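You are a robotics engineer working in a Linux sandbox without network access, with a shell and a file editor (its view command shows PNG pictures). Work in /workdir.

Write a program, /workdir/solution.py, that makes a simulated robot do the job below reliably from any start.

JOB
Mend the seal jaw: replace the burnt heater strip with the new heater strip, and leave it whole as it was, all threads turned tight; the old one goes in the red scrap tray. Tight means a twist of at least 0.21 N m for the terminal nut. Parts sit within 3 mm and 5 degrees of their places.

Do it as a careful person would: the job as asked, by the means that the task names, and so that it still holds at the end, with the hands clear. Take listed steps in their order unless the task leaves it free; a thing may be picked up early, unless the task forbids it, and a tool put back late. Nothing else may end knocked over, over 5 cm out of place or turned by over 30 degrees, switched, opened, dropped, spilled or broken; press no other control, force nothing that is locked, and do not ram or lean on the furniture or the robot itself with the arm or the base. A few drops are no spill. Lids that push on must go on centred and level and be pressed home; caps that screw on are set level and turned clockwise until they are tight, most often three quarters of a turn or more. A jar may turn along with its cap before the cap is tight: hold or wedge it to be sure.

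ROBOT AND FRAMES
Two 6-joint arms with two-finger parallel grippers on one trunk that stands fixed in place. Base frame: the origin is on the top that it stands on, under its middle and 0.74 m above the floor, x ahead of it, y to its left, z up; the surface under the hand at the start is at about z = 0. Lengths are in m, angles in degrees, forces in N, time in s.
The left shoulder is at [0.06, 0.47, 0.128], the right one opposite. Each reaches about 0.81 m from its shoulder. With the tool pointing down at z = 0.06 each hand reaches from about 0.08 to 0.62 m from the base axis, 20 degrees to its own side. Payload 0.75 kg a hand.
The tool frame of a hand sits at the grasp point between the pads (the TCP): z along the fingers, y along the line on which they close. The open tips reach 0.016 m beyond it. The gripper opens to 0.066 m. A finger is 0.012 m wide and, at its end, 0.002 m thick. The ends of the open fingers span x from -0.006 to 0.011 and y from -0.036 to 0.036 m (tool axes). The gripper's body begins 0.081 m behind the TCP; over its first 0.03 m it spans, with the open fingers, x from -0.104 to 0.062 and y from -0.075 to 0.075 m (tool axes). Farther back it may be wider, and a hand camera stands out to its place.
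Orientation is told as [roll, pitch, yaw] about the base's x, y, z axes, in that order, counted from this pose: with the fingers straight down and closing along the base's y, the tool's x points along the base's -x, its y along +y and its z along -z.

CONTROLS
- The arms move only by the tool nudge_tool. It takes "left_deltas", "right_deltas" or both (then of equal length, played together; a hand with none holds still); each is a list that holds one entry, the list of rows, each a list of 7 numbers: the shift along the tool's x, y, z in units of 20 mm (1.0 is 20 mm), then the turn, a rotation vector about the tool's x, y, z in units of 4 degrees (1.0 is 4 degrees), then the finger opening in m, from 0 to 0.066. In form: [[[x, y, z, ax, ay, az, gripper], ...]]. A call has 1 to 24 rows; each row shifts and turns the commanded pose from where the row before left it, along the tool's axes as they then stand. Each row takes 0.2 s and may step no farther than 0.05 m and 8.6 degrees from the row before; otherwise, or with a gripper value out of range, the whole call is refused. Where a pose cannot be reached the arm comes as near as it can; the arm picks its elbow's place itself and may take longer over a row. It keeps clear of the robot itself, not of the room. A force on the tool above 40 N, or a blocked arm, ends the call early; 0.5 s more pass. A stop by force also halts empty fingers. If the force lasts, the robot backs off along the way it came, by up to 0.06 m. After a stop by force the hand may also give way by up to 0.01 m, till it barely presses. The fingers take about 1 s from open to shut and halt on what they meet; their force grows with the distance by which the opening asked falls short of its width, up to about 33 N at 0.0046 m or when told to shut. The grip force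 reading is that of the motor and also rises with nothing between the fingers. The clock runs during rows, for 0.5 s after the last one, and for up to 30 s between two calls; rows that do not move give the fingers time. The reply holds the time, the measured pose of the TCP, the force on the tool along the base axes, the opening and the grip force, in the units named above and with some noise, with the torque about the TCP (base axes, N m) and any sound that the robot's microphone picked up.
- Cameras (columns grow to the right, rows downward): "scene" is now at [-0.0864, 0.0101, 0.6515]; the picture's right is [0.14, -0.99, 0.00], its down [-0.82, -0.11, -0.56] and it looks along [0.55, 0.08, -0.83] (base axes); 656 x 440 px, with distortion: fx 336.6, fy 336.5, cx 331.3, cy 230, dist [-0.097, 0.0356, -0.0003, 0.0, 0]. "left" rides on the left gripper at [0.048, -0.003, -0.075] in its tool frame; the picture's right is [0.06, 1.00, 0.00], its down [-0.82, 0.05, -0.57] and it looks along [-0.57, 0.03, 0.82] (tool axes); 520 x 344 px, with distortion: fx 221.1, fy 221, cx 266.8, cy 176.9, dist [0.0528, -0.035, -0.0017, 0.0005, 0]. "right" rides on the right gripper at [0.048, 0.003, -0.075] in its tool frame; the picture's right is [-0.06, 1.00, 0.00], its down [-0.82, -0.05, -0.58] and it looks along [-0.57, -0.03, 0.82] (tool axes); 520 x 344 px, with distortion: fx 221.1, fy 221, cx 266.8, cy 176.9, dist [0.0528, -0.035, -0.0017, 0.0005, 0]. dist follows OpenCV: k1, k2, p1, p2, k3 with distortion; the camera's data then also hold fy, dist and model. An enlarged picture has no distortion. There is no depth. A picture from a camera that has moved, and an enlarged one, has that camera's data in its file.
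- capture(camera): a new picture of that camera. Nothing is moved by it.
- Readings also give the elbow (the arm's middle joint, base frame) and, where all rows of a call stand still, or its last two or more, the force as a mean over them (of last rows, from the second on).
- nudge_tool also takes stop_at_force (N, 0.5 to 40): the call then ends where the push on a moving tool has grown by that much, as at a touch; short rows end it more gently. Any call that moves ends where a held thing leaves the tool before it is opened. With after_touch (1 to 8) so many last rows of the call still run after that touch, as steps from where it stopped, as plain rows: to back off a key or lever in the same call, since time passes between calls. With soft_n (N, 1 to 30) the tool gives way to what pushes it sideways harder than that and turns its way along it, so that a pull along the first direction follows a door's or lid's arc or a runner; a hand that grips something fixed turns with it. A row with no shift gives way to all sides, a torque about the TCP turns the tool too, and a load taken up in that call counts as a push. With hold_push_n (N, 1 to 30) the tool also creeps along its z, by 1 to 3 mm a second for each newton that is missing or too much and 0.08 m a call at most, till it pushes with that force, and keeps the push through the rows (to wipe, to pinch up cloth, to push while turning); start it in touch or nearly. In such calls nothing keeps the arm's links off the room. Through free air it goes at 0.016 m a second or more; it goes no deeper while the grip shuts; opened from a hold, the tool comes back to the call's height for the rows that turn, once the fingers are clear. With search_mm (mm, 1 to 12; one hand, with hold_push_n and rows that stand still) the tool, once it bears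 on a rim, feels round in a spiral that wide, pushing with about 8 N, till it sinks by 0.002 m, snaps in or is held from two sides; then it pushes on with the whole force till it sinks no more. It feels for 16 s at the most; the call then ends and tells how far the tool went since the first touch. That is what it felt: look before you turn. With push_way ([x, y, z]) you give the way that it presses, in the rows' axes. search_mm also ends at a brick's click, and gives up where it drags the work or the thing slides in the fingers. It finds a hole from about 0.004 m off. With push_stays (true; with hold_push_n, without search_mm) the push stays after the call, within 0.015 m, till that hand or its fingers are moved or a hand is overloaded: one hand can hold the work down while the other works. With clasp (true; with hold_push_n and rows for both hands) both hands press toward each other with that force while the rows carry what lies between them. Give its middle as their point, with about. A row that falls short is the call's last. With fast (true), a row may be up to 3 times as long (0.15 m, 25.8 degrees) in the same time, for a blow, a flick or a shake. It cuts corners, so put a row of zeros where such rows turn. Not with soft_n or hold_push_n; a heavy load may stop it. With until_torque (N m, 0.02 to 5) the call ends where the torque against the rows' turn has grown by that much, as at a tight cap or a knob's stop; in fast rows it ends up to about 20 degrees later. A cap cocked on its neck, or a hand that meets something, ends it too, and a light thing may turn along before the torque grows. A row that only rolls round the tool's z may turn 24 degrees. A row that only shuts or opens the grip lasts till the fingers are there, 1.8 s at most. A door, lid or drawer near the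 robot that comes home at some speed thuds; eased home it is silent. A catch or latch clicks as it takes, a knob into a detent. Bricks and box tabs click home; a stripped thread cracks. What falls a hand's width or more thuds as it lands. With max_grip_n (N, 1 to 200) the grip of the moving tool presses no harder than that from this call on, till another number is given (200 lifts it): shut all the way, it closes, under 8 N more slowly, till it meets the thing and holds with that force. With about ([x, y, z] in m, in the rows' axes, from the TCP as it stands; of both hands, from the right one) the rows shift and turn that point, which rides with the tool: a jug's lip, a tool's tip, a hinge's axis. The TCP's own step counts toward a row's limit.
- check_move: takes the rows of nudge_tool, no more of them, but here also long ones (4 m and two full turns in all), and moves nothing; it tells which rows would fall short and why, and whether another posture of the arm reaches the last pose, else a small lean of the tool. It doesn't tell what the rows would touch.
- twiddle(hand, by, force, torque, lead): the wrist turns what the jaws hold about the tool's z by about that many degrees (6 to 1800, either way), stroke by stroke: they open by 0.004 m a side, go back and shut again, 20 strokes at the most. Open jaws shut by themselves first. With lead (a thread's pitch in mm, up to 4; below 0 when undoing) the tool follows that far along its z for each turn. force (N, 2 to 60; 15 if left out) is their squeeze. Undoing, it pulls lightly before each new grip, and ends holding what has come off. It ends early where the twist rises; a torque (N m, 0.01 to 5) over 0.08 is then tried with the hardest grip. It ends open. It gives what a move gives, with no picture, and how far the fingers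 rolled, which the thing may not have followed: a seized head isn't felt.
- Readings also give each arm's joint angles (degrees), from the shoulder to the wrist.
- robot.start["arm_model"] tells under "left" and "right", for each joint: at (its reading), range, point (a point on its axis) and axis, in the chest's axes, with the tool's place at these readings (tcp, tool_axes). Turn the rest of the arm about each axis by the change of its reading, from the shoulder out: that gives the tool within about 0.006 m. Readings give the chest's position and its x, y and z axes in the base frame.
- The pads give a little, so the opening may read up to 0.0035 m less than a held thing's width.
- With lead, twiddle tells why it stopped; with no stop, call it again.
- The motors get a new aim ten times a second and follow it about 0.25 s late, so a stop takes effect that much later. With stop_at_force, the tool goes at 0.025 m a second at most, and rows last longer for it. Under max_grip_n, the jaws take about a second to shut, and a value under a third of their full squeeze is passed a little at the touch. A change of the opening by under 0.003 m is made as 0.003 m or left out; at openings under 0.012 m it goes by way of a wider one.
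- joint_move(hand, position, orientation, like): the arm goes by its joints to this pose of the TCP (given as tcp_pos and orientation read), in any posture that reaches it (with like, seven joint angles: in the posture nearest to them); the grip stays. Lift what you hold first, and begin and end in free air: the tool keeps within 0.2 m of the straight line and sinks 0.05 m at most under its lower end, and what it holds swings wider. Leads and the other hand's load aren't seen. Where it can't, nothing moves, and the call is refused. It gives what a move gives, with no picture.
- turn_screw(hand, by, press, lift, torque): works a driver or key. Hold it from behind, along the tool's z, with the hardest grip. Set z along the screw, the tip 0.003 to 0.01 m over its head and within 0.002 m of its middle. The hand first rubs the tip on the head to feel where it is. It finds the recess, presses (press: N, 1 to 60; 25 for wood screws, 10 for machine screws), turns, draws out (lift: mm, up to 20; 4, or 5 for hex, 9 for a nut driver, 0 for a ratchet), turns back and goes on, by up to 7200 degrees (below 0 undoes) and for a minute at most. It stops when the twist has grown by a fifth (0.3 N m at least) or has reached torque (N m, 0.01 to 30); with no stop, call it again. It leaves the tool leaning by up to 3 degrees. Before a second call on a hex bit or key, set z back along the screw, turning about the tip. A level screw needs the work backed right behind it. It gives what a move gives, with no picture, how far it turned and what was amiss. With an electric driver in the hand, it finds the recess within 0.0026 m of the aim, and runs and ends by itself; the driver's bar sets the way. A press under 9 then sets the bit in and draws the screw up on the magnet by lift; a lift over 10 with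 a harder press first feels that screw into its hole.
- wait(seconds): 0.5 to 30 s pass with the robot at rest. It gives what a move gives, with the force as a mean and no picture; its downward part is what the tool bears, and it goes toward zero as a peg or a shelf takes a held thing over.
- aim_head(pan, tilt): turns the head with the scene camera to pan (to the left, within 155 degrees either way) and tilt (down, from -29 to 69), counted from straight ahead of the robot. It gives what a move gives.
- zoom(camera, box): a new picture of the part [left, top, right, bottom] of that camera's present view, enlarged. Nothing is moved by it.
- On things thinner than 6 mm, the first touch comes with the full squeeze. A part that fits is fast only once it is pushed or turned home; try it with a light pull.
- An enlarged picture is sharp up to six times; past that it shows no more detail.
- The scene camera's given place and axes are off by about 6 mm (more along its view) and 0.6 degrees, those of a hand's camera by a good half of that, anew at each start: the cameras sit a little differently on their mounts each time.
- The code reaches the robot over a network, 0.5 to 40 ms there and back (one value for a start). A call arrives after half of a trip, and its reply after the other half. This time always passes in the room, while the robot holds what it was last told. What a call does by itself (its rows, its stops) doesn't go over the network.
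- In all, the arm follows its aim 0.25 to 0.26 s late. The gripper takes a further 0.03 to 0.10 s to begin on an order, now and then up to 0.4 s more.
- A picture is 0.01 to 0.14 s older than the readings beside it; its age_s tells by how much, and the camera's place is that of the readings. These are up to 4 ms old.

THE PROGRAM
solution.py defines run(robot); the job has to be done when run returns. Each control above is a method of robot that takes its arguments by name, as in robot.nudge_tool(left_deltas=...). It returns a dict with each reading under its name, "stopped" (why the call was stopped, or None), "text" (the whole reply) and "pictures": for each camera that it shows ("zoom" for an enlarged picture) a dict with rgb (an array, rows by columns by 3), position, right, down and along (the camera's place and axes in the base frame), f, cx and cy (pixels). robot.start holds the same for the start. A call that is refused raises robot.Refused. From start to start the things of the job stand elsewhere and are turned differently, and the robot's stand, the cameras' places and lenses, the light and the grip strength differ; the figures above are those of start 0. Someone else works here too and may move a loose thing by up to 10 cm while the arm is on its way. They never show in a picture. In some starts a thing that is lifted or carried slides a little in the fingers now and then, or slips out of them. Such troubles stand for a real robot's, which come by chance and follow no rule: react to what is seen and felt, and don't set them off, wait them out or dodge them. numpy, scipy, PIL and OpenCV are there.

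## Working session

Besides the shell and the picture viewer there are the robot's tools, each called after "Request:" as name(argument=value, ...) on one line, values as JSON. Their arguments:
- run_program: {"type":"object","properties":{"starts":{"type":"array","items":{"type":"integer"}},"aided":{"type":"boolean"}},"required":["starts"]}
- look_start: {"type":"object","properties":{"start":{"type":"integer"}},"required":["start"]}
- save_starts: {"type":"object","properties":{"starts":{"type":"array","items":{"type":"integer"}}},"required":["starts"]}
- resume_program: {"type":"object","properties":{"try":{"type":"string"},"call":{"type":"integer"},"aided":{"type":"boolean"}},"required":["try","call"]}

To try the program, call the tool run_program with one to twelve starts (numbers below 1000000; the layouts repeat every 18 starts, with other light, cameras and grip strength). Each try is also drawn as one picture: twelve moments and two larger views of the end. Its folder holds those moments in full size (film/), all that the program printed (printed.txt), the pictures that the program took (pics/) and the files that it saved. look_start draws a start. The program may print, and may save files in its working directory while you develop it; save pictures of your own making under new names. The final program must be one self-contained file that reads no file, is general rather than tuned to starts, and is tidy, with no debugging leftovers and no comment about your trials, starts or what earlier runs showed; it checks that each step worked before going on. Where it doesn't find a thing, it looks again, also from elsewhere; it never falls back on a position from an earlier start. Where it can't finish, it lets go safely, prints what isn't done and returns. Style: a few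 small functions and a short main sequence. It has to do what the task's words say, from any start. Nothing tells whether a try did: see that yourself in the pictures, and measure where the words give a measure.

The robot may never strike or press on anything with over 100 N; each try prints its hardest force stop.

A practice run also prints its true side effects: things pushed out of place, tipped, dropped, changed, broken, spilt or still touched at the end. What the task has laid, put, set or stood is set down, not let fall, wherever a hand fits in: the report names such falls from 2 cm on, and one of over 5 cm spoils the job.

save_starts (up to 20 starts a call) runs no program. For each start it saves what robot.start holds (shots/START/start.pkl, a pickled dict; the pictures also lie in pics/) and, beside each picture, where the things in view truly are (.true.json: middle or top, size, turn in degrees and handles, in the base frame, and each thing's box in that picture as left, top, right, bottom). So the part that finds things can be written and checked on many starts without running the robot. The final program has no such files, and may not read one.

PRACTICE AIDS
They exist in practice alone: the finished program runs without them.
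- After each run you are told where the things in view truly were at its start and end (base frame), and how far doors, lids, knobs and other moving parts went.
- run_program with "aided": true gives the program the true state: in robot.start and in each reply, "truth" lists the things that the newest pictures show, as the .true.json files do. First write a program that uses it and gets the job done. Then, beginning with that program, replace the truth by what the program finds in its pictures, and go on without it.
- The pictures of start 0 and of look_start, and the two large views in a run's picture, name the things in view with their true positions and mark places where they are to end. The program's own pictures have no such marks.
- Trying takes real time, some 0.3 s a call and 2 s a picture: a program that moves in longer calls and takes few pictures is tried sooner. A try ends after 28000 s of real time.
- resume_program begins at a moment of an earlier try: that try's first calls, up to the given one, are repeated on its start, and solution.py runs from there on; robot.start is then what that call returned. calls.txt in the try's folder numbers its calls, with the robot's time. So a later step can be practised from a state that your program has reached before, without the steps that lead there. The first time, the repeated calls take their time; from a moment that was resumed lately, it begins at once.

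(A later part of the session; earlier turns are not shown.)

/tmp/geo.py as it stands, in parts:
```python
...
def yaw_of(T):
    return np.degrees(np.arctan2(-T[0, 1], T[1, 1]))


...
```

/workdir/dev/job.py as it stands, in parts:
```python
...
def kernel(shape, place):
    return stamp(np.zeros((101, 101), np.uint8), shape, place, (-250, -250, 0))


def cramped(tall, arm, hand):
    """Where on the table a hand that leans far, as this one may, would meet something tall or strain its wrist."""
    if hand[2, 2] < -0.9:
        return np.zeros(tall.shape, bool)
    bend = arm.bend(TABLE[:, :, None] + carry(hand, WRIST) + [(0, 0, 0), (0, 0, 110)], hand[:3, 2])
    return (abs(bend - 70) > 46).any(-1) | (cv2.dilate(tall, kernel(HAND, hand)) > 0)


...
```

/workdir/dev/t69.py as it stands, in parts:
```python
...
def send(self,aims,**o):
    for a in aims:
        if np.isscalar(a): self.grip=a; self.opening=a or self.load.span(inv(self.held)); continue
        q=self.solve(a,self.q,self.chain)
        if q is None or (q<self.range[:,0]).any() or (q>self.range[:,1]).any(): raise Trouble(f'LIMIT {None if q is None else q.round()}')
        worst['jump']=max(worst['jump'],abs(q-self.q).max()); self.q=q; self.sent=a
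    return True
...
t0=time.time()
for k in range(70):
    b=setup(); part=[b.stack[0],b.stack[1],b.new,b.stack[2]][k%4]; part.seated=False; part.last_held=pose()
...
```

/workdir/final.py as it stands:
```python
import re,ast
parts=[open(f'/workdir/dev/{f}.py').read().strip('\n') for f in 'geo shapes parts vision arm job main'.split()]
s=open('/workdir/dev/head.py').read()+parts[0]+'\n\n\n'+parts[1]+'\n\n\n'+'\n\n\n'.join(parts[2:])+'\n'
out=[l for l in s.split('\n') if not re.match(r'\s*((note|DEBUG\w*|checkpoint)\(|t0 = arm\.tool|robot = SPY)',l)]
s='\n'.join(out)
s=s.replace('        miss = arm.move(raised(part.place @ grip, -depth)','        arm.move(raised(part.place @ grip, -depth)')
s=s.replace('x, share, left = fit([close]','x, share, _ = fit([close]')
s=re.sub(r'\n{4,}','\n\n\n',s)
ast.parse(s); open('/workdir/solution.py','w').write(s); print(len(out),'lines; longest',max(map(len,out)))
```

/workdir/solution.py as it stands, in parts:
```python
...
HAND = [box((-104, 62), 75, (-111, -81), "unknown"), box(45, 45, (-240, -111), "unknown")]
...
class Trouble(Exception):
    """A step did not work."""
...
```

```bash
cd /workdir; sed -n 305,695p dev/job.py
```

```text
    A fallen part has to be seen beyond doubt at the first search.
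    """
    eye, sought = inv(view.told), [(BUSH_FROM_AFAR if thing.shape is BUSH else thing.shape, pose())]
    others = [(shape, eye @ T) for shape, T in bench.shapes(thing) + view.fingers]
    if thing.place is not None and confirm(bench, view, sought, others, eye @ thing.place, 3)[0] > SEEN:
        return True
    hints = in_tray(bench, view, thing, sought) if thing.taken else ()
    on_side = lying(thing.shape, 90)
    sides = [(thing.shape, pose(turn=(0, 0, a)) @ on_side) for a in range(0, 360 * thing.taken, 30 if thing.round else 180)]
    twins = [t.place for t in bench.things if t is not thing and t.width == thing.width and t.place is not None]
    share, place = hunt(bench, view, sought, others, (0,) if thing.round else YAWS, 3, hints, sides, twins)
    note("spot", thing.name, round(share, 2), None if place is None else (place[:3, 3], yaw_of(place), place[2, 2]))
    found = share > (SURE if thing.taken and not thing.searches else SEEN)
    if found:
        thing.place, thing.fallen = raised(place, -points_of([(thing.shape, place)])[:, 2].min()), thing.taken
    return found


def survey(bench):
    """Finds all loose things anew, turning the head where one is missing.

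    From the head, a part on the jaw looks like one behind it: there a hand searches first, and every other time.
    """
    if bench.jaw.place is None:
        find_jaw(bench)
    missing = [t for t in bench.things if not t.seated and (t.searches % 2 or not bench.lost_over_jaw(t))]
    for pan in (0, 30, -30):
        view = overview(bench, pan)
        missing = [thing for thing in missing if not spot(bench, view, thing)]
        if pan == 0:
            ahead = view
        if not missing:
            break
    for thing in missing:
        if thing.place is None and not thing.taken:
            raise Trouble(f"the {thing.name} is not to be seen")
    if not bench.clutter.any():
        map_clutter(bench, ahead)


def map_clutter(bench, view):
    """Marks, with a margin, where the picture shows something else than the bare table or the known things."""
    eye = inv(view.told)
    points = carry(eye, TABLE)
    image = top_view(view, points, [(shape, eye @ T) for shape, T in bench.shapes()])
    image = np.nan_to_num(image - np.nanmedian(image, axis=(0, 1)))
    odd = (image[..., 0] < -0.8) | (norm(image[..., 1:], axis=-1) > 0.09)
    odd |= ~view.shows(points.reshape(-1, 3)).reshape(odd.shape)
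    odd = cv2.erode(cv2.dilate(odd.astype(np.uint8), np.ones((3, 3))), np.ones((7, 7)))
    bench.clutter = cv2.dilate(odd, cv2.getStructuringElement(cv2.MORPH_ELLIPSE, (13, 13)))


# ---------------------------------------------------------------- looking with a hand

def marks(thing, place):
    """The points of a thing that tell most about its place."""
    return carry(place, [(0, y, 8) for y in ((0,) if thing.round else (-90, 0, 90))])


def see_jaw(bench, arm, part, views=None):
    """Corrects the arm's errors by a look at the jaw round the part's seat; an empty hand remembers them."""
    seat, fixed = bench.seat(part), [t for t in bench.things if t.seated]
    views = views or arm.pictures(*marks(part, seat))
    seen = arm.sight(views, [(t.shape, t.place) for t in fixed], bench.shapes(*fixed), seat[:3, 3]) is not None
    if seen and not arm.load:
        arm.lessons[part.seat[1, 3]] = arm.error, arm.doubt
    return seen


def see_loose(bench, arm, thing, slack):
    """Looks at a thing that lies within slack (mm) of its believed place, and corrects that place."""
    loose = spread(slack, slack, 0.3, 1.5, 1.5, slack if thing.tipped else 0.01 if thing.round else slack / 3)
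    views = arm.pictures(*marks(thing, thing.place))
    least = SEEN if thing is bench.tray else CLEAR
    motion = arm.sight(views, [(thing.shape, thing.place)], bench.shapes(thing), thing.place[:3, 3], loose, least)
    if motion is not None:
        thing.place = shifted(thing.place, gap(thing.place, motion @ thing.place) * (1, 1, 0, 0, 0, 1))
    return motion is not None


def see_held(bench, arm):
    """Corrects the held part's pose in the hand by a look at it; pads that lean may have rolled it along."""
    part, roll = arm.load, np.degrees(abs(arm.held[1, 2]))
    views, others = arm.pictures(*marks(part, arm.tool @ arm.held)), bench.shapes(part)
    snug = spread(0.2 + 0.1 * roll, 1, 1, *((0.5, 0.2 + roll, 0.01) if part.round else (1, 0.2 + roll, 0.4)))
    near, far = (arm.match(views, [(part.shape, part.place)], others, part.place, doubt)
                 for doubt in (snug, snug + spread(0, 4, 3, 5, 0, 0)))
    x, share, _ = far if far[1] > near[1] + 0.04 else near
    if share > SEEN:
        arm.held = arm.held @ pose(x[:3], x[3:] * (1, 0, 1))
    return share > SEEN


def see_on_jaw(bench, arm, part):
    """Looks at the jaw and, if the part on it is not known to be seated, measures where it lies."""
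    if part.seated:
        return see_jaw(bench, arm, part)
    views = arm.pictures(*marks(part, part.place))
    see_jaw(bench, arm, part, views)
    doubt = spread(1, 1.5, 0.3, 0.1, 0.1, 0.01 if part.round else 0.5)
    x, share, _ = arm.match(views, [(part.shape, part.place)], bench.shapes(part), part.place, doubt)
    part.place = part.place @ pose(x[:3], x[3:])
    return share > SEEN and norm(x) < 4


def rests(part):
    """How a fallen part may lie, in its seat's frame.

    Each end may be down on its stud, on top of it or beside it; the part may lean on the studs or lie askew,
    and the frame may hang by its slot on one stud.
    """
    half, height, (rib, roll) = part.half, part.height, (11, 68) if part.shape is FRAME else (0, 90)
    ends, corners = [(0, 0), (0, part.rim), (-half - 3, rib), (half + 3, rib)], list(product((-1, 1), (-1, 1)))
    lying = [pose(((a + b) / 2, 0, (c + d) / 2), np.degrees([d - c, 0, a - b]) / (2 * STUD))
             for (a, c), (b, d) in product(ends, ends)]
    leaning = [pose((12 * a, 0, half - rib / 4), (0, roll * a, 0)) @ pose((0, 0, -height / 2)) for a in (-1, 1)]
    askew = [pose((0, 30 * b, rib), (0, 0, 10 * a)) for a, b in corners]
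    hanging = [pose((39 * a, 36 * b, -9), (3 * b, 39 * a, 32 * a * b)) for a, b in corners if part.shape is FRAME]
    return [pose(), pose((0, 0, part.rim))] if part.round else lying + leaning + askew + hanging


def best_rest(arm, views, part, others, seat):
    """The way of lying on the jaw that the pictures show, or None.

    The farther off its seat, the clearer a part has to be seen; but a tilted frame shades its own outline.
    """
    best, share = None, SEEN
    for rest in rests(part):
        doubt = spread(4, 4, 3, 2, 3, 2) + spread(9, 20, 0, 0, 3, 6) * (rest[1, 3] != 0 and rest[2, 3] >= 0)
        x, found, _ = arm.match(views, [(part.shape, seat @ rest)], others, seat @ rest, doubt)
        rest = rest @ pose(x[:3], x[3:])
        found -= 0.05 * (norm(rest[:3, 3]) > 4) + 0.1 * (abs(rest[0, 3]) > 4)
        found += 0.2 * (part.shape is FRAME) if rest[2, 2] < 0.85 else -0.3 * (rest[2, 3] < -3)
        if found > share:
            share, best = found, seat @ rest
    return best


def search_jaw(bench, part):
    """Looks with a hand whether a lost part lies on the jaw."""
    arm, grip = way_to(bench, part, bench.seat(part))
    seat = facing(arm, part, bench.seat(part))
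    hover(bench, arm, raised(seat @ grip, TIP + 36 - seat[2, 3]), 66)
    part.place = raised(seat, part.rim / 2)
    views = arm.pictures(*marks(part, part.place))
    see_jaw(bench, arm, part, views)
    part.place = best_rest(arm, views, part, bench.shapes(part), seat)
    note("found on jaw", part.place is not None and gap(seat, part.place))
    if part.place is not None and norm(gap(seat, part.place)[:4]) < 2.5 and part.shape is not COVER:
        part.seated, part.place = True, seat
    return part.place is not None


def search_table(bench, part):
    """Looks with a hand whether a lost part lies on the table, round the place where it was last held."""
    for ahead, lean in ((0, 0), (70, 20), (-70, 0), (0, 20)) if part.taken else ():
        x, y = part.last_held[:2, 3]
        goal = pose((max(x + ahead, 150), y, 0), (0, -lean, 0)) @ hand_pose((0, 0, 200), 0)
        arm = max(bench.arms, key=lambda arm: arm.room(carry(goal, WRIST)))
        if arm.room(carry(goal, WRIST)) > 10:
            hover(bench, arm, goal, 66)
            if spot(bench, table_view(bench, arm), part):
                return True
    return False


def recover(bench, part):
    """Searches with a hand for a lost part: in the likelier place first, later on in the other."""
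    jaw_first = ((not part.taken or bench.lost_over_jaw(part)) + part.searches // 2) % 2
    return any(look(bench, part) for look in ((search_jaw, search_table) if jaw_first else (search_table, search_jaw)))


# ---------------------------------------------------------------- the nuts

def holds(arm):
    """Pulls lightly; tells whether the nut in the fingers is on its thread."""
    before = arm.tool
    if arm.move(raised(before, 11), free=False)[2] < 6:
        note("pull free", gap(before, arm.tool))
        return False
    note("pull", gap(before, arm.tool))
    arm.move(before, free=False)
    note("back", gap(before, arm.tool))
    return True


def stroke(arm, nut, way, **options):
    """Grips the nut afresh and turns it one stroke (way 1 undoes); tells whether the stroke ran to its end."""
    back = rolled(raised(arm.sent, way * PITCH * STROKE / 360), -way * STROKE)
    if not arm.send([nut.width + 12] + back + [0], max_grip_n=200 if way > 0 else 18):
        raise Trouble(f"the hand cannot turn round the {nut.name}")
    start = arm.tool
    whole = arm.send(back[-3::-1], **options)
    nut.turn(gap(start, arm.tool)[5])
    arm.held[2, 3] = (inv(arm.tool) @ nut.place)[2, 3]
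    note("stroke", round(nut.undone), round(arm.opening, 1), gap(nut.place, arm.tool)[:3], arm.reply[arm.side + "_wrist_torque"][2])
    return whole


def unscrew(arm, nut):
    """Turns the nut off its stud and keeps hold of it."""
    if arm.sign > 0:
        arm.send(rolled(arm.sent, STROKE))
    for _ in range(360 * (TURNS + 3) // STROKE):
        if not stroke(arm, nut, 1):
            break
        if nut.undone > 360 * (TURNS - 0.4) and not holds(arm):
            nut.undone, nut.seated = 360 * TURNS, False
            arm.move(raised(arm.tool, 10), free=False)
            if arm.sign > 0:
                arm.send(rolled(arm.sent, -STROKE))
            return
    raise Trouble(f"the {nut.name} does not come off")


def twist(arm):
    """Turns the hand a little clockwise and returns the torque against that."""
    arm.send([arm.sent @ pose(turn=(0, 0, 4))] * 3)
    return arm.reply[arm.side + "_wrist_torque"][2]


def tighten(arm, nut, goal):
    """Turns the nut in small steps with the hardest grip until it is tight or the pads slip on it.

    Returns the greatest torque beyond the wrist's friction.
    """
    arm.send([nut.width + 12])
    arm.settle(goal)
    friction, most = max(twist(arm), 0.03), 0
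    arm.send([0], max_grip_n=200)
    for _ in range(30):
        torque = twist(arm) - friction
        most = max(most, torque)
        nut.turn(-4)
        note("twist", friction, arm.reply[arm.side + "_wrist_torque"][2], arm.q[5], arm.opening)
        if most > TIGHT or torque < most - 0.15:
            break
    return most


def screw_on(arm, nut, goal):
    """Starts the held nut on its thread, runs it down and tightens it."""
    for _ in range(3):
        arm.settle(raised(goal, 7), 0.6)
        feel_down(arm, goal)
        arm.send(rolled(arm.sent, -STROKE))
        if holds(arm):
            break
        arm.send(rolled(arm.sent, STROKE))
    else:
        raise Trouble(f"the {nut.name} does not take its thread")
    nut.seated, nut.place = True, goal @ arm.held
    nut.turn(-STROKE)
    for _ in range(360 * (TURNS + 2) // STROKE):
        if nut.undone < 60 or not stroke(arm, nut, -1, until_torque=0.15):
            goal = nut.place @ inv(arm.held)
            torque = tighten(arm, nut, goal)
            if torque > 0.8 * TIGHT:
                nut.fast = nut.undone < 300
                print(f"{nut.name}: {torque:.2f} N m")
                return
            arm.send([nut.width + 12])
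            arm.settle(goal @ pose(turn=(0, 0, STROKE)))
    raise Trouble(f"the {nut.name} does not get tight")


# ---------------------------------------------------------------- taking and setting down

def approach(bench, arm, part, grip):
    """Brings the open fingers round the part, looking at it on the way; at a strip they go down till they touch."""
    part.place, thin = facing(arm, part, part.place), part.span(grip) == 14
    hover(bench, arm, part.place @ raised(grip, 45), part.span(grip) + 16)
    for height, slack in ((16, 7), (3 * thin, 1)):
        if not (see_on_jaw(bench, arm, part) if bench.on_jaw(part.place) else see_loose(bench, arm, part, slack)):
            arm.doubt = arm.doubt + DOUBT * (0.5 if part.seated else 0.1)
            part.place = part.place if part.seated else None
            raise Trouble(f"the {part.name} is not where it was")
        arm.grip = part.span(grip) + np.clip(12 + 2 * clearance(bench, part, arm, grip), 6, 16)
        arm.move(part.place @ raised(grip, height))
    arm.settle(part.place @ raised(grip, height))
    for push in (3, 5, 7) if thin else ():
        arm.move(raised(part.place @ grip, -1.5), free=False, push=push)
        note("touch", arm.reply[arm.side + "_ft_force"], gap(part.place @ grip, arm.tool))
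        arm.send([arm.aim(arm.q)] * 2)
        note("  eased", gap(part.place @ grip, arm.tool))
        if gap(part.place @ grip, arm.tool)[2] < 2.2:
            break


def ends(arm):
    """The heights of the held part's two ends."""
    return carry(arm.tool @ arm.held, [(0, -STUD, 0), (0, STUD, 0)])[:, 2]


def draw_off(bench, arm):
    """Raises a long part along the studs in short steps, keeping it level and easing toward an end that drags."""
    held, hole = arm.held, pose((0, STUD * np.sign(-np.diff(ends(arm))[0]), 5))
    start, ease, pull = flat(arm.tool @ held @ hole) @ inv(hole), 0, 2
    for _ in range(14):
        pivot = turn_of(inv(held) @ arm.held)[0]
        goal = start @ pose((0, ease, min(ends(arm).max(), CARRY) + 6 - start[2, 3]), (-pivot, 0, 0))
        short = arm.move(goal @ inv(held), step=4, free=False, push=-pull)[2]
        see_held(bench, arm)
        note("   draw", ends(arm), round(pivot, 1), ease, gap(goal @ inv(held), arm.tool), pull)
        if ends(arm).min() > TIP + 1:
            return
        ease = np.clip(ease - 1.2 * np.clip(np.fix(np.diff(ends(arm))[0] / 4.5), -1, 1), -3, 3)
        pull = np.clip(pull + 0.25 * short, 1, 6)


def lift(bench, arm):
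    """Lifts the gripped part to a safe height; lets go of it if it is stuck."""
    part = arm.load
    if not part.round and part.shape is not COVER and bench.on_jaw(arm.tool @ arm.held):
        draw_off(bench, arm)
    miss = arm.move(raised(arm.tool, max(min(safe_height(arm) - arm.tool[2, 3], 90), 1)), step=12, free=False)
    note("lift", miss, arm.opening)
    if miss[2] > 12 or ends(arm).min() < TIP - 4 * part.round:
        release(arm, None)
        raise Trouble(f"the {part.name} is stuck")


def take(bench, arm, part, grip):
    """Grips the part, frees it from the jaw if it is there, and lifts it."""
    approach(bench, arm, part, grip)
    arm.load, part.fast, part.fallen, part.searches = part, False, False, 0
    arm.held = pose((inv(arm.tool) @ part.place @ grip)[:3, 3] * (1, 0, 1)) @ inv(grip)
    if part.seated and part.shape is NUT:
        unscrew(arm, part)
    else:
        part.seated = False
        t0 = arm.tool
        arm.send([0], max_grip_n=200)
        note("shut", part.name, arm.opening, arm.held[:3, 3], gap(t0, arm.tool)[:3])
        if arm.opening > part.span(grip) + 4:
            release(arm, None)
            raise Trouble(f"something wider than the {part.name} came between the fingers")
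    lift(bench, arm)


def sink(arm, by):
    """Lowers the hand in short steps; tells whether it went all the way before it came to rest on something."""
    start = arm.tool
    return all(arm.move(raised(start, -depth), free=False)[2] > -4 for depth in range(5, by + 1, 5))


def rake(bench, part):
    """Draws a part that lies too near the robot away from it with the fingertips."""
    arm = bench.arms[int(part.place[1, 3] < 0)]
    place = facing(arm, part, part.footing())
    room, farther = arm.room(place[:3, 3] + [(0, 0, 216), (10, 0, 216)])
    for lean in range(8, 33, 4) if room < min(farther, 30) else ():
        behind, ahead = (place @ pose((x - part.half, 0, 2), (0, a, 0)) @ hand_pose((0, 0, 16), 0)
                         for x, a in ((-22, lean), (40 - room, 8)))
        clear = min(clearance(bench, part, arm, inv(facing(arm, part, part.place)) @ T) for T in (behind, ahead))
        if arm.room(carry(behind, WRIST)) > 10 and clear > 5:
            hover(bench, arm, raised(behind, 40), 12 if part.round else 66)
            if sink(arm, 40):
                arm.move(ahead, raised(ahead, 40), step=8, free=False)
            note("raked", lean, room, truth(part.name.split()[-1]))
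            return


def hover_over(bench, part):
    """Brings an upright hand, set to close across it, over a fallen part; returns the arm and its yaw, or None."""
    middle = part.footing()
    wrist = middle[:3, 3] + [(0, 0, 230), (0, 0, CARRY + 228)]
    arm = max(bench.arms, key=lambda arm: arm.room(wrist).min())
    if arm.room(wrist).min() > (20 if part.round else 5):
        yaw = (yaw_of(middle) - 30 * arm.sign + 90) % 180 - 90 - 60 * arm.sign
        hover(bench, arm, hand_pose(middle[:3, 3] + (0, 0, CARRY + 14), yaw), 66)
        return arm, yaw


def best_roll(arm, views, part, others, rolls):
    """The share found and the place for the best of the rolls; each comes with the play that a prop would allow.

    A bush can be toppled either way, so the one with more room counts as the clearer.
    """
    middle, ways = part.footing(), []
    for roll, play in rolls:
        T, pivot = middle @ raised(lying(part.shape, roll), 3 * play), raised(middle, part.half / 2)
        doubt = spread(7, 7, 3 + play, 1.5 + 2 * play, 1.5 + 10 * play, 5)
        x, share, _ = arm.match(views, [(part.shape, T)], others, pivot, doubt)
        room = min(norm(points_of(others) - carry(T, (0, 0, -part.half)), axis=1).min(), 15)
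        share += 0.003 * room * part.round - 0.08 * play - 0.02 * max(abs(x[2]) - 4, 0) * (1 - play)
        x = x * (1, 1, play, play, play, 1)
        ways.append((share, pivot @ pose(x[:3], x[3:]) @ inv(pivot) @ T))
    note("rolls", np.array([w[0] for w in ways]))
    return max(ways, key=lambda way: way[0])
```

```bash
cd /workdir; cp dev/old/v36/solution_run065.py solution.py; cat > dev/t70.py <<'E'
src=open('/workdir/dev/t69.py').read()
src=src.replace("raise Trouble(f'LIMIT {None if q is None else q.round()}')","raise Trouble(f'LIMIT {None if q is None else q.round()} {self.side} load={bool(self.load)} yaw={yaw_of(a):.0f} way={a[:3,2].round(2)} at={a[:3,3].round()}')")
exec(src)
E
python3 dev/t70.py; cat dev/geo.py; cat dev/parts.py
```

```text
new strip False 90 [189. 201.  11.] LIMIT [  -2.  -24.  145.   45.   49. -175.] left load=True yaw=-146 way=[ 0.3  -0.52 -0.8 ] at=[311. 371. 114.] 14
new strip False 180 [157. 228.  10.] LIMIT [  -2.   -7.  130.   47.   48. -178.] left load=True yaw=-145 way=[ 0.29 -0.53 -0.79] at=[392. 375. 110.] 10
new strip False 180 [404. 131.  10.] the new strip lay out of the fingers' reach 6
cover False 180 [130. 230.  21.] LIMIT [ -10.  -16.  136.   44.   54. -182.] left load=True yaw=-146 way=[ 0.3  -0.52 -0.8 ] at=[351. 405. 119.] 15
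cover False 126 [164.  59.  20.] LIMIT [ -10.  -13.  131.   42.   57. -180.] left load=True yaw=-147 way=[ 0.28 -0.52 -0.81] at=[366. 412. 131.] 13
cover False 90 [416. 205.  18.] LIMIT [ -10.   -1.  118.   43.   56. -179.] left load=True yaw=-146 way=[ 0.3  -0.53 -0.8 ] at=[438. 420. 132.] 10
cover False 90 [138.  48.  18.] LIMIT [ -11.  -17.  135.   42.   57. -181.] left load=True yaw=-147 way=[ 0.29 -0.52 -0.8 ] at=[350. 410. 132.] 15
Counter({'ok': 30, 'the right bush lay on its side': 11, 'LIMIT [  -2.  -24.  145.   45.   49. -17': 1, 'LIMIT [  -2.   -7.  130.   47.   48. -17': 1, "the new strip lay out of the fingers' re": 1, 'LIMIT [ -10.  -16.  136.   44.   54. -18': 1, 'LIMIT [ -10.  -13.  131.   42.   57. -18': 1, 'LIMIT [ -10.   -1.  118.   43.   56. -17': 1, 'LIMIT [ -11.  -17.  135.   42.   57. -18': 1}) 21.156409740447998
from contextlib import suppress
from itertools import product

import cv2
import numpy as np
from scipy.spatial import ConvexHull
from scipy.spatial.transform import Rotation

inv, norm = np.linalg.inv, np.linalg.norm

# ---------------------------------------------------------------- poses (4 x 4, in mm)


def pose(at=(0, 0, 0), turn=(0, 0, 0)):
    """The pose with this origin and this rotation vector (degrees)."""
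    T = np.eye(4)
    T[:3, :3] = Rotation.from_rotvec(np.array(turn, float), degrees=True).as_matrix()
    T[:3, 3] = at
    return T


def turn_of(T):
    return Rotation.from_matrix(T[:3, :3]).as_rotvec(degrees=True)


def yaw_of(T):
    return np.degrees(np.arctan2(-T[0, 1], T[1, 1]))


def carry(T, points):
    return np.asarray(points) @ T[:3, :3].T + T[:3, 3]


def unit(v):
    return v / (np.linalg.norm(v, axis=-1, keepdims=True) + 1e-12)


def gap(A, B):
    """Shift and turn, in base axes, that take pose A to pose B."""
    return np.r_[B[:3, 3] - A[:3, 3], turn_of(B @ inv(A))]


def shifted(T, by):
    """Pose T shifted in base axes and, with six numbers, turned about its own origin."""
    return pose(T[:3, 3] + by[:3], by[3:] if len(by) > 3 else (0, 0, 0)) @ pose(-T[:3, 3]) @ T


def raised(T, by):
    return pose((0, 0, by)) @ T


def flat(T):
    return pose(T[:3, 3], (0, 0, yaw_of(T)))


def spread(*sigmas):
    return np.diag(np.array(sigmas, float) ** 2)


def fingers(opening, paint="unknown"):
    tip = [(x, y, 16) for x in (-1, 9) for y in (0, 1.4)] + [(x, y, -30) for x in (-17.7, 18.5) for y in (4.7, 21)]
    root = [(x, y, z) for x, z in ((-20, -22), (22, -22), (-30, -60), (26, -60)) for y in (4, 60)]
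    if paint == "unknown":
        tip = [(x + np.sign(x - 4), y + (1 if y in (1.4, 21) else -0.7), z + 1) for x, y, z in tip]
    return [Solid([(x, side * (opening / 2 + y), z) for x, y, z in corners], colour)
            for side in (-1, 1) for corners, colour in ((tip, paint), (root, "unknown"))]


def strip(middle, ends, underside):
    return [box(7, 86, (underside, 3.7), middle)] + [solid for y in (-100, 100) for solid in (
        box(11, (y - 14, y + 14), (0, 10), ends), disc(3.6, (9, 10.02), "hole", y))]


HAND = [box((-104, 62), 75, (-111, -81), "unknown"), box(45, 45, (-240, -111), "unknown")]
BASE = [box(35, 135, (0, 5.7), "plate"), box(11.9, 157, (0, 6), "plate"),
        box(23, 125, (5.7, 31.6), "body"), box(22, 124, (31.6, 36), "rubber")]
BASE += [solid for y in (-1, 1) for solid in (disc(4.7, (6, 9), "steel", 147 * y), disc(3, (36, 72.6), "steel", 100 * y))]
STRIP, BURNT = strip("mica", "brass", 3), strip("soot", "tarnish", 0)
COVER = [box(9.9, 83.6, (5.5, 20.7), "cloth")] + [solid for x in (-1, 1) for solid in (
    box((8.15 * x, 17.93 * x), 83.7, (0, 9.8), "cloth"), box((9 * x, 11.2 * x), 82, (9, 9.9), "unknown"))]
FRAME = [box(x, 85, (0, 8), "frame") for x in ((-22, -11), (11, 22))]
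FRAME += [solid for y in (-1, 1) for solid in (
    box(22, (85 * y, 122 * y), (0, 8), "frame"), disc(3.8, (7, 8.02), "shade", 100 * y))]
BUSH = [disc(9, (0, 12), "ceramic"), disc(3.6, (-0.02, 12.02), "hole")]
BUSH_FROM_AFAR = [disc(9, (0, 11.9), "dim"), disc(9, (11.8, 12), "ceramic"), BUSH[1]]
NUT = [disc(8.7, (0, 5), "brass"), disc(15, (5, 15), "brass"), disc(3.3, (14, 15.02), "hole")]
TRAY = [box(53, 138, (0, 4), "tray")] + [box(x, 138, (0, 30), "tray") for x in ((-53, -50), (50, 53))]
TRAY += [box(53, y, (0, 30), "tray") for y in ((-138, -135), (135, 138))]
```

```bash
cd /workdir; python3 - <<'E'
p='dev/job.py'; s=open(p).read()
old="""    return (abs(bend - 70) > 46).any(-1) | (cv2.dilate(tall, kernel(HAND, hand)) > 0)
"""
new="""    strained = (abs(bend - 70) > 46).any(-1) | (abs(yaw_of(hand) + 60 * arm.sign) > 78)
    return strained | (cv2.dilate(tall, kernel(HAND, hand)) > 0)
"""
assert old in s
open(p,'w').write(s.replace(old,new))
E
sed -i 's/for k in range(70):/for k in range(140):/' dev/t69.py; python3 dev/t70.py; python3 final.py; python3 -m pyflakes solution.py; grep -n "truth\|note(\|SPY\|DEBUG\|checkpoint" solution.py; diff dev/old/v36/solution_run065.py solution.py | head -400
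```

```text
new strip False 180 [404. 131.  10.] the new strip lay out of the fingers' reach 6
cover False 180 [130. 230.  21.] LIMIT [  -5.   11.  121.   59.   25. -175.] left load=True yaw=-120 way=[ 0.55 -0.32 -0.77] at=[509. 435.  55.] 18
cover False 126 [164.  59.  20.] LIMIT [  -7.    4.  129.   60.   27. -178.] left load=True yaw=-120 way=[ 0.56 -0.32 -0.77] at=[469. 444.  68.] 13
cover False 90 [416. 205.  18.] LIMIT [  -7.    4.  129.   60.   27. -178.] left load=True yaw=-120 way=[ 0.56 -0.32 -0.77] at=[469. 444.  69.] 16
cover False 90 [138.  48.  18.] LIMIT [  -7.    4.  129.   60.   27. -178.] left load=True yaw=-120 way=[ 0.56 -0.32 -0.77] at=[469. 444.  69.] 12
cover False 126 [413. 204.  20.] LIMIT [  -7.    4.  129.   60.   27. -178.] left load=True yaw=-120 way=[ 0.56 -0.32 -0.77] at=[469. 444.  68.] 12
new strip False 180 [394. 112.  10.] the new strip lay out of the fingers' reach 6
Counter({'ok': 65, 'the right bush lay on its side': 23, 'LIMIT [  -7.    4.  129.   60.   27. -17': 4, "the new strip lay out of the fingers' re": 2, 'LIMIT [  -5.   11.  121.   59.   25. -17': 1}) 43.272883892059326
1591 lines; longest 130
405:        self.note(robot.start)
458:    def note(self, reply):
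474:            self.note(self.robot.nudge_tool(**{self.side + "_deltas": [rows]}, **options))
499:                return self.note(self.robot.joint_move(hand=self.side, position=(self.sent[:3, 3] / 1000).tolist(),
114a115,120
> def lying(shape, roll):
>     """The pose in which a shape that is rolled about its y axis rests on the table, centred over the origin."""
>     points = carry(pose(turn=(0, roll, 0)), edge_points(shape))
>     return pose((-(points[:, 0].min() + points[:, 0].max()) / 2, 0, -points[:, 2].min()), (0, roll, 0))
> 
> 
128a135
> HAND = [box((-104, 62), 75, (-111, -81), "unknown"), box(45, 45, (-240, -111), "unknown")]
133c140,141
< COVER = [box(17.93, 83.7, (0, 9.8), "cloth"), box(9.9, 83.6, (9.8, 20.7), "cloth"), box(11.2, 82, (9, 9.9), "unknown")]
---
> COVER = [box(9.9, 83.6, (5.5, 20.7), "cloth")] + [solid for x in (-1, 1) for solid in (
>     box((8.15 * x, 17.93 * x), 83.7, (0, 9.8), "cloth"), box((9 * x, 11.2 * x), 82, (9, 9.9), "unknown"))]
439a448,453
>     def bend(self, wrist, way):
>         """The angle between the forearm, with the wrist at these points, and a hand that points that way."""
>         out = wrist - self.offset - self.points[1]
>         slope = np.arcsin(unit(out)[..., 2]) - np.arccos(np.minimum(norm(out, axis=-1) / 606, 1))
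>         return np.degrees(np.arccos(unit(out * (1, 1, 0)) @ way * np.cos(slope) + way[2] * np.sin(slope)))
> 
466c480
<             if self.load and self.grip == 0 and self.opening < 0.7 * self.load.span(inv(self.held)) and not self.load.tipped:
---
>             if self.load and self.grip == 0 and self.opening < 0.7 * self.load.span(inv(self.held)):
594,596c608,609
<         self.undone, self.fast, self.searches, self.last_held = 0, False, 0, None
<         half, _, height = edge_points(shape).max(0)
<         self.on_side = pose((-height / 2, 0, half), (0, 90, 0))
---
>         self.half, _, self.height = edge_points(shape).max(0)
>         self.undone, self.fast, self.fallen, self.searches, self.last_held = 0, False, False, 0, None
607,608c620,628
<         """What comes between the fingers: the whole width, or off the middle one rail of the frame."""
<         return 11 if self.shape is FRAME and abs(grip[0, 3]) > 10 else self.width
---
>         """What comes between the fingers: a pinched edge, a rail or wall, a strip's terminal, or the whole width."""
>         if abs(grip[2, 1]) > 0.7:
>             return 8 * (self.width > 14)
>         return 11 if abs(grip[0, 3]) > 10 and not self.round else 22 if abs(grip[1, 3]) > 85 else self.width
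> 
>     def footing(self):
>         """The level pose on the table under its middle, with x pointing the way in which its top faces."""
>         T = pose(carry(self.place, (0, 0, self.height / 2)) * (1, 1, 0), (0, 0, yaw_of(self.place)))
>         return T @ pose(turn=(0, 0, 180 * (T[:3, 0] @ self.place[:3, 2] < 0)))
700a721,723
>     changes = [(2 * abs(step) + 8 * abs(rail), pose(turn=(0, 0, 15 * step)) if part.round else pose((16.5 * rail, 15 * step, 0)))
>                for step, rail in product(range(-4, 5), (0, -1, 1) if part.shape is FRAME else (0,))]
>     changes += [(9, pose((0, y, 3))) for y in (-STUD, STUD) if part.shape in (STRIP, BURNT)]
702,704c725,726
<     for arm, step, rail in product(bench.arms, range(-4, 5), (0, -1, 1) if part.shape is FRAME else (0,)):
<         for k, grip in enumerate(grips(arm, part)):
<             grip = (pose(turn=(0, 0, 15 * step)) if part.round else pose((16.5 * rail, 15 * step, 0))) @ grip
---
>     for arm, (cost, change) in product(bench.arms, changes):
>         for k, grip in enumerate(change @ grips(arm, part)):
708c730
<                 ways.append((k + 2 * abs(step) + 8 * abs(rail) - room / 3 - 4 * clear, arm, grip))
---
>                 ways.append((k + cost - room / 3 - 4 * clear, arm, grip))
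719a742,754
> def kernel(shape, place):
>     return stamp(np.zeros((101, 101), np.uint8), shape, place, (-250, -250, 0))
> 
> 
> def cramped(tall, arm, hand):
>     """Where on the table a hand that leans far, as this one may, would meet something tall or strain its wrist."""
>     if hand[2, 2] < -0.9:
>         return np.zeros(tall.shape, bool)
>     bend = arm.bend(TABLE[:, :, None] + carry(hand, WRIST) + [(0, 0, 0), (0, 0, 110)], hand[:3, 2])
>     strained = (abs(bend - 70) > 46).any(-1) | (abs(yaw_of(hand) + 60 * arm.sign) > 78)
>     return strained | (cv2.dilate(tall, kernel(HAND, hand)) > 0)
> 
> 
730c765
<     wish = carry(bench.jaw.place, (0, 2 * part.seat[1, 3], 0))
---
>     wish, tall = carry(bench.jaw.place, (0, 2 * part.seat[1, 3], 0)), stamp(bench.clutter.copy(), BASE, bench.jaw.place)
733,735c768,773
<         free = cv2.erode(apart, stamp(np.zeros((53, 53), np.uint8), part.shape, turn, (-130, -130, 0)))
<         room = np.min([arm.room(TABLE[:, :, None] + wrists(arm, part, grip, turn)).min(-1) for arm, grip in ways], axis=0)
<         cost = norm(TABLE - wish, axis=-1) + abs(yaw) - 5 * np.minimum(room, 100) - 30 * np.minimum(free, 30)
---
>         free, room = cv2.erode(apart, kernel(part.shape, turn)), np.inf
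>         for arm, grip in ways:
>             room = np.minimum(room, arm.room(TABLE[:, :, None] + wrists(arm, part, grip, turn)).min(-1))
>             room = np.minimum(room, arm.room(TABLE + (0, 0, 230)) - 30) if part.tipped else room
>             room[cramped(tall, arm, facing(arm, part, turn) @ grip)] = 0
>         cost = norm(TABLE - wish, axis=-1) + abs(yaw) - 5 * np.minimum(room, 100) - 30 * np.minimum(free, 30 + 30 * part.tipped)
866c904,905
<     sides = [(thing.shape, pose(turn=(0, 0, a)) @ thing.on_side) for a in range(0, 360 * thing.taken, 30 if thing.round else 180)]
---
>     on_side = lying(thing.shape, 90)
>     sides = [(thing.shape, pose(turn=(0, 0, a)) @ on_side) for a in range(0, 360 * thing.taken, 30 if thing.round else 180)]
871c910
<         thing.place = raised(place, -points_of([(thing.shape, place)])[:, 2].min())
---
>         thing.place, thing.fallen = raised(place, -points_of([(thing.shape, place)])[:, 2].min()), thing.taken
968,969c1007
<     half, _, height = edge_points(part.shape).max(0)
<     rib, roll = (11, 68) if part.shape is FRAME else (0, 90)
---
>     half, height, (rib, roll) = part.half, part.height, (11, 68) if part.shape is FRAME else (0, 90)
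1122c1160
<     part.place, thin = facing(arm, part, part.place), part.hold == 16
---
>     part.place, thin = facing(arm, part, part.place), part.span(grip) == 14
1173c1211
<     arm.load, part.fast, part.searches = part, False, 0
---
>     arm.load, part.fast, part.fallen, part.searches = part, False, False, 0
1185a1224,1229
> def sink(arm, by):
>     """Lowers the hand in short steps; tells whether it went all the way before it came to rest on something."""
>     start = arm.tool
>     return all(arm.move(raised(start, -depth), free=False)[2] > -4 for depth in range(5, by + 1, 5))
> 
> 
1189,1195c1233,1242
<     place = facing(arm, part, flat(raised(part.place, -part.place[2, 3])))
<     edge, lack = edge_points(part.shape)[:, 0].min(), 12 - arm.room(place[:3, 3] + (0, 0, 216))
<     for lean in range(8, 41, 4):
<         behind, ahead = (pose((edge + x, 0, 0), (0, a, 0)) @ hand_pose((0, 0, 16), 0) for x, a in ((-22, lean), (lack, 8)))
<         if arm.room(carry(place @ behind, WRIST)) > 10 and min(clearance(bench, part, arm, T) for T in (behind, ahead)) > 5:
<             hover(bench, arm, raised(place @ behind, 30), 12 if part.round else 66)
<             arm.move(place @ behind, place @ ahead, raised(place @ ahead, 40), step=8, free=False)
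---
>     place = facing(arm, part, part.footing())
>     room, farther = arm.room(place[:3, 3] + [(0, 0, 216), (10, 0, 216)])
>     for lean in range(8, 33, 4) if room < min(farther, 30) else ():
>         behind, ahead = (place @ pose((x - part.half, 0, 2), (0, a, 0)) @ hand_pose((0, 0, 16), 0)
>                          for x, a in ((-22, lean), (40 - room, 8)))
>         clear = min(clearance(bench, part, arm, inv(facing(arm, part, part.place)) @ T) for T in (behind, ahead))
>         if arm.room(carry(behind, WRIST)) > 10 and clear > 5:
>             hover(bench, arm, raised(behind, 40), 12 if part.round else 66)
>             if sink(arm, 40):
>                 arm.move(ahead, raised(ahead, 40), step=8, free=False)
1199,1200c1246,1254
< def topple(bench, part):
<     """Tips a part that lies on its side over onto its underside, wiping up its upper face with a finger's pad.
---
> def hover_over(bench, part):
>     """Brings an upright hand, set to close across it, over a fallen part; returns the arm and its yaw, or None."""
>     middle = part.footing()
>     wrist = middle[:3, 3] + [(0, 0, 230), (0, 0, CARRY + 228)]
>     arm = max(bench.arms, key=lambda arm: arm.room(wrist).min())
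>     if arm.room(wrist).min() > (20 if part.round else 5):
>         yaw = (yaw_of(middle) - 30 * arm.sign + 90) % 180 - 90 - 60 * arm.sign
>         hover(bench, arm, hand_pose(middle[:3, 3] + (0, 0, CARRY + 14), yaw), 66)
>         return arm, yaw
1202c1256,1260
<     The frame is touched only above its slot, in which a finger would catch.
---
> 
> def best_roll(arm, views, part, others, rolls):
>     """The share found and the place for the best of the rolls; each comes with the play that a prop would allow.
> 
>     A bush can be toppled either way, so the one with more room counts as the clearer.
1204,1226c1262,1304
<     middle, top = part.place @ inv(part.on_side), 2 * part.on_side[2, 3]
<     wrist = middle[:3, 3] + (0, 0, 230)
<     arm = max(bench.arms, key=lambda arm: arm.room(wrist))
<     if arm.room(wrist) < 25:
<         return rake(bench, part)
<     yaw = (yaw_of(middle) - 30 * arm.sign + 90) % 180 - 90 - 60 * arm.sign
<     hover(bench, arm, hand_pose(middle[:3, 3] + (0, 0, top + 45), yaw), 66)
<     views, others, ways = arm.pictures(*marks(part, part.place)), bench.shapes(part), []
<     for a in (0,) if part.shape is FRAME else (0, 180):
<         T = middle @ pose(turn=(0, 0, a)) @ part.on_side
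<         share = arm.match(views, [(part.shape, T)], others, T, spread(3, 7, 7, 5, 1.5, 1.5))[1]
<         ways.append((share + 0.003 * min(norm(points_of(others) - carry(T, (0, 0, -top / 2)), axis=1).min(), 15), T))
<     part.place = max(ways, key=lambda way: way[0])[1]
<     if see_loose(bench, arm, part, 7):
<         middle, arm.grip, face = part.place @ inv(part.on_side), part.width + 16, -part.on_side[0, 3]
<         low = top - 6 if part.shape is FRAME else 0.4 * top
<         path = [(face + 5, top + 10), (face + 5, low - 0.1 * top), (face, low), (face - 0.4 * top, 0.9 * top), (-top / 2, top)]
<         path = [hand_pose(carry(middle, (x - arm.grip / 2, 0, z + 16)), yaw) for x, z in path]
<         arm.move(*path[:2])
<         arm.settle(path[1])
<         arm.move(*path[2:], raised(path[-1], 40), step=3, free=False)
<     else:
<         stamp(bench.clutter, part.shape, part.place, margin=10)
---
>     middle, ways = part.footing(), []
>     for roll, play in rolls:
>         T, pivot = middle @ raised(lying(part.shape, roll), 3 * play), raised(middle, part.half / 2)
>         doubt = spread(7, 7, 3 + play, 1.5 + 2 * play, 1.5 + 10 * play, 5)
>         x, share, _ = arm.match(views, [(part.shape, T)], others, pivot, doubt)
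>         room = min(norm(points_of(others) - carry(T, (0, 0, -part.half)), axis=1).min(), 15)
>         share += 0.003 * room * part.round - 0.08 * play - 0.02 * max(abs(x[2]) - 4, 0) * (1 - play)
>         x = x * (1, 1, play, play, play, 1)
>         ways.append((share, pivot @ pose(x[:3], x[3:]) @ inv(pivot) @ T))
>     return max(ways, key=lambda way: way[0])
> 
> 
> def shows_wire(arm, view, place):
>     """Whether the new strip at that place shows its heating wire, which runs along the middle of its top."""
>     points = carry(inv(arm.tool @ arm.mount) @ place, ground(5, 80, 3.7, 5))
>     left, middle, right = top_view(view, points, [(fingers(arm.opening), inv(arm.mount))])
>     contrast = np.minimum(norm(middle - left, axis=-1), norm(middle - right, axis=-1))
>     return not np.nanmedian(contrast) < 0.08
> 
> 
> def examine(bench, arm, part):
>     """Looks how a fallen part lies, rolled over or propped on something; tells whether it was seen."""
>     views, others = arm.pictures(*marks(part, part.footing())), bench.shapes(part)
>     rolls = (90, -90) if part.round else range(-150, 151, 30) if part.shape is COVER else range(-90, 91, 30)
>     rolls = [(0, 0)] + [(180, 0)] * (part.shape is COVER) + [(roll, 1 - 0.9 * part.round) for roll in rolls]
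>     share, place = best_roll(arm, views, part, others, rolls)
>     if part.shape is STRIP and place[2, 2] > 0.68 and not shows_wire(arm, views[0], place):
>         share, place = best_roll(arm, views, part, others, [(180, 0), (180, 1)])
>     part.place = place if share > SEEN - 0.08 else part.place
>     return share > SEEN - 0.08
> 
> 
> def topple(bench, arm, yaw, part):
>     """Tips a round part that lies on its side over onto its underside, wiping up its top with a finger's pad."""
>     if not see_loose(bench, arm, part, 3):
>         return
>     middle, size, face = part.footing(), 2 * part.half, part.height / 2
>     path = [(face + 5, size + 10), (face + 5, 0.3 * size), (face, 0.4 * size), (face - 0.4 * size, 0.9 * size), (-size / 2, size)]
>     arm.grip = size + 16
>     path = [hand_pose(carry(middle, (x - arm.grip / 2, 0, z + 16)), yaw) for x, z in path]
>     arm.move(*path[:2])
>     arm.settle(path[1])
>     arm.move(*path[2:], raised(path[-1], 40), step=3, free=False)
1229a1308,1329
> def pinches(bench, arm, part):
>     """Grips at an upper edge of a tipped part: their cost, the hand's pose and how it ends up once the pads shut.
> 
>     Upside down, the cover is pinched by a wall of its channel, and the strip across two corners of its band.
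>     """
>     place, flipped = facing(arm, part, part.place), part.shape is STRIP and part.place[2, 2] < -0.7
>     x, z, deep = (13.2, 4.9, 3.5) if part.shape is COVER else (0, 1.9, 5.5) if flipped else (part.half - 9, 4, 3.5)
>     for side, lean in product((-1, 1), range(-40, 41, 10)):
>         edge = pose((side * x, 0, z))
>         hand = flat(place @ edge) @ pose(turn=(0, lean, 0)) @ hand_pose((0, 0, 16 - deep), -90 * arm.sign)
>         grip = inv(place) @ hand
>         askew = np.degrees(np.arctan2(grip[2, 2], -side * grip[0, 2]))
>         by_wall = part.shape is COVER and askew > 46
>         askew, grip = askew - 90 * by_wall - 60 * flipped, raised(grip, -3 * by_wall)
>         shut = edge @ pose(turn=(0, -side * askew, 0)) @ inv(edge) @ grip
>         cell = tuple(((hand[:2, 3] - TABLE[0, 0, :2]) / 5).clip(0, np.subtract(TABLE.shape[:2], 1)).astype(int))
>         if abs(askew) < 46 and arm.room(wrists(arm, part, grip, place)).min() > 0:
>             clear = min(clearance(bench, part, arm, grip), 4)
>             if clear > -6 and not cramped(bench.clutter, arm, shifted(hand, hand[:3, 3] * (-1, -1, 0)))[cell]:
>                 yield abs(askew) + abs(lean) / 2 + 80 * by_wall - 8 * clear, arm, grip, shut
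> 
> 
1231,1240c1331,1342
<     """Pinches a part that leans or lies on its side on the jaw by its upper edge, and stands it on the table."""
<     pinch = raised(part.on_side, 12 - 2 * part.on_side[2, 3])
<     edge = part.place @ pose(turn=(0, 0, 180 * (part.place[2, 0] > 0))) @ inv(pinch)
<     edge = edge if choose_grip(bench, part, edge) else flat(edge)
<     arm, grip = way_to(bench, part, edge)
<     faced, grip = facing(arm, part, edge), raised(grip, 16 - part.hold)
<     spot = facing(arm, part, free_spot(bench, part, (arm, raised(grip, 30))))
<     hover(bench, arm, faced @ raised(grip, 35), 36)
<     arm.move(faced @ grip)
<     arm.load, arm.held, part.searches = part, inv(grip) @ pinch, 0
---
>     """Pinches a tipped part by an edge and lays it on a free spot."""
>     ways = [way for arm in bench.arms for way in pinches(bench, arm, part)]
>     if not ways:
>         rake(bench, part)
>         raise Trouble(f"the {part.name} lay out of the fingers' reach")
>     _, arm, grip, shut = min(ways, key=lambda way: way[0])
>     part.place, on_jaw = facing(arm, part, part.place), bench.on_jaw(part.place)
>     hover(bench, arm, part.place @ grip @ pose((0, 0, -35)), 36 if on_jaw else 23)
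>     if not on_jaw:
>         see_loose(bench, arm, part, 3)
>     arm.move(part.place @ grip, step=12)
>     arm.load, arm.held, part.searches = part, inv(shut), 0
1242,1243c1344,1359
<     lay_down(bench, arm, spot @ part.on_side)
<     part.place = part.place @ inv(part.on_side) @ inv(faced) @ edge @ part.on_side
---
>     lay_down(bench, arm)
> 
> 
> def set_upright(bench, part):
>     """Sees how a fallen part lies and, if it is tipped, puts it on its underside."""
>     over, part.fallen = not bench.on_jaw(part.place) and hover_over(bench, part), False
>     if over and not examine(bench, over[0], part):
>         if part.searches > 2:
>             stamp(bench.clutter, part.shape, part.place, margin=10)
>         part.place = None
>         raise Trouble(f"the {part.name} is not where it seemed to be")
>     if part.tipped and not part.round:
>         pluck(bench, part)
>     elif part.tipped:
>         topple(bench, *over, part) if over else rake(bench, part)
>         raise Trouble(f"the {part.name} lay on its side")
1248,1250c1364,1368
<     if part.tipped:
<         (pluck if bench.on_jaw(part.place) else topple)(bench, part)
<         raise Trouble(f"the {part.name} lay on its side")
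---
>     for _ in range(4):
>         if part.tipped or part.fallen:
>             set_upright(bench, part)
>     if part.tipped or part.fallen:
>         raise Trouble(f"the {part.name} does not stay on its underside")
1276c1394
<     """Opens the fingers and rises clear of the part."""
---
>     """Opens the fingers and rises clear of the part; a hand that leans far first draws back, and so tips it over."""
1278,1279c1396,1401
<     part.place = place
<     arm.send([part.span(inv(arm.held)) + 16])
---
>     part.place, span, back = place, part.span(inv(arm.held)), -arm.tool[:3, 2] * (1, 1, 0)
>     if norm(back) > 0.5 and place is not None:
>         arm.grip = span + (6 if span == 14 else 16)
>         arm.move(*[shifted(arm.tool, k * back - (0, 0, 5)) for k in (10, 70)], step=4, free=False)
>     else:
>         arm.send([span + 16])
1282a1405,1410
> def resting(part, grip):
>     """How a held part is set down on a level spot: flat or, if it is pinched on edge, leaning toward upright."""
>     roll = np.degrees(np.arctan2(abs(grip[0, 2]), -grip[2, 2]))
>     return lying(part.shape, -np.sign(grip[0, 3]) * (roll - 40)) if roll > 45 else pose()
> 
> 
1284,1287c1412,1415
<     """Sets the held part down at a place, or else on a free spot."""
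<     part = arm.load
<     place = facing(arm, part, free_spot(bench, part, (arm, inv(arm.held))) if place is None else place)
<     travel(arm, raised(place @ inv(arm.held), 25))
---
>     """Sets the held part down at a place, or else on a free spot; one that is set on edge has yet to be examined."""
>     part, rest = arm.load, resting(arm.load, inv(arm.held))
>     place = facing(arm, part, free_spot(bench, part, (arm, rest @ inv(arm.held))) if place is None else place)
>     travel(arm, raised(place @ rest @ inv(arm.held), 25))
1289,1290c1417,1418
<     miss = arm.move(raised(place @ inv(arm.held), -1.5), step=8, free=False, push=1.5)
<     if miss[2] < -6.5:
---
>     miss, on_edge = arm.move(raised(place @ rest @ inv(arm.held), -1.5), step=8, free=False, push=1.5), rest[2, 2] < 1
>     if miss[2] < -6.5 - 5 * on_edge:
1293,1294c1421,1423
<     release(arm, place)
<     if not part.tipped and not see_loose(bench, arm, part, 2):
---
>     release(arm, shifted(place, arm.tool[:3, 2] * (-20, -20, 0) * on_edge))
>     part.fallen = on_edge
>     if not on_edge and not see_loose(bench, arm, part, 2):
1415,1417c1544
<     for _ in range(30):
<         if arm.move(raised(arm.tool, -5), free=False)[2] < -4:
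<             break
---
>     sink(arm, 150)
python3.13: No module named pyflakes
```

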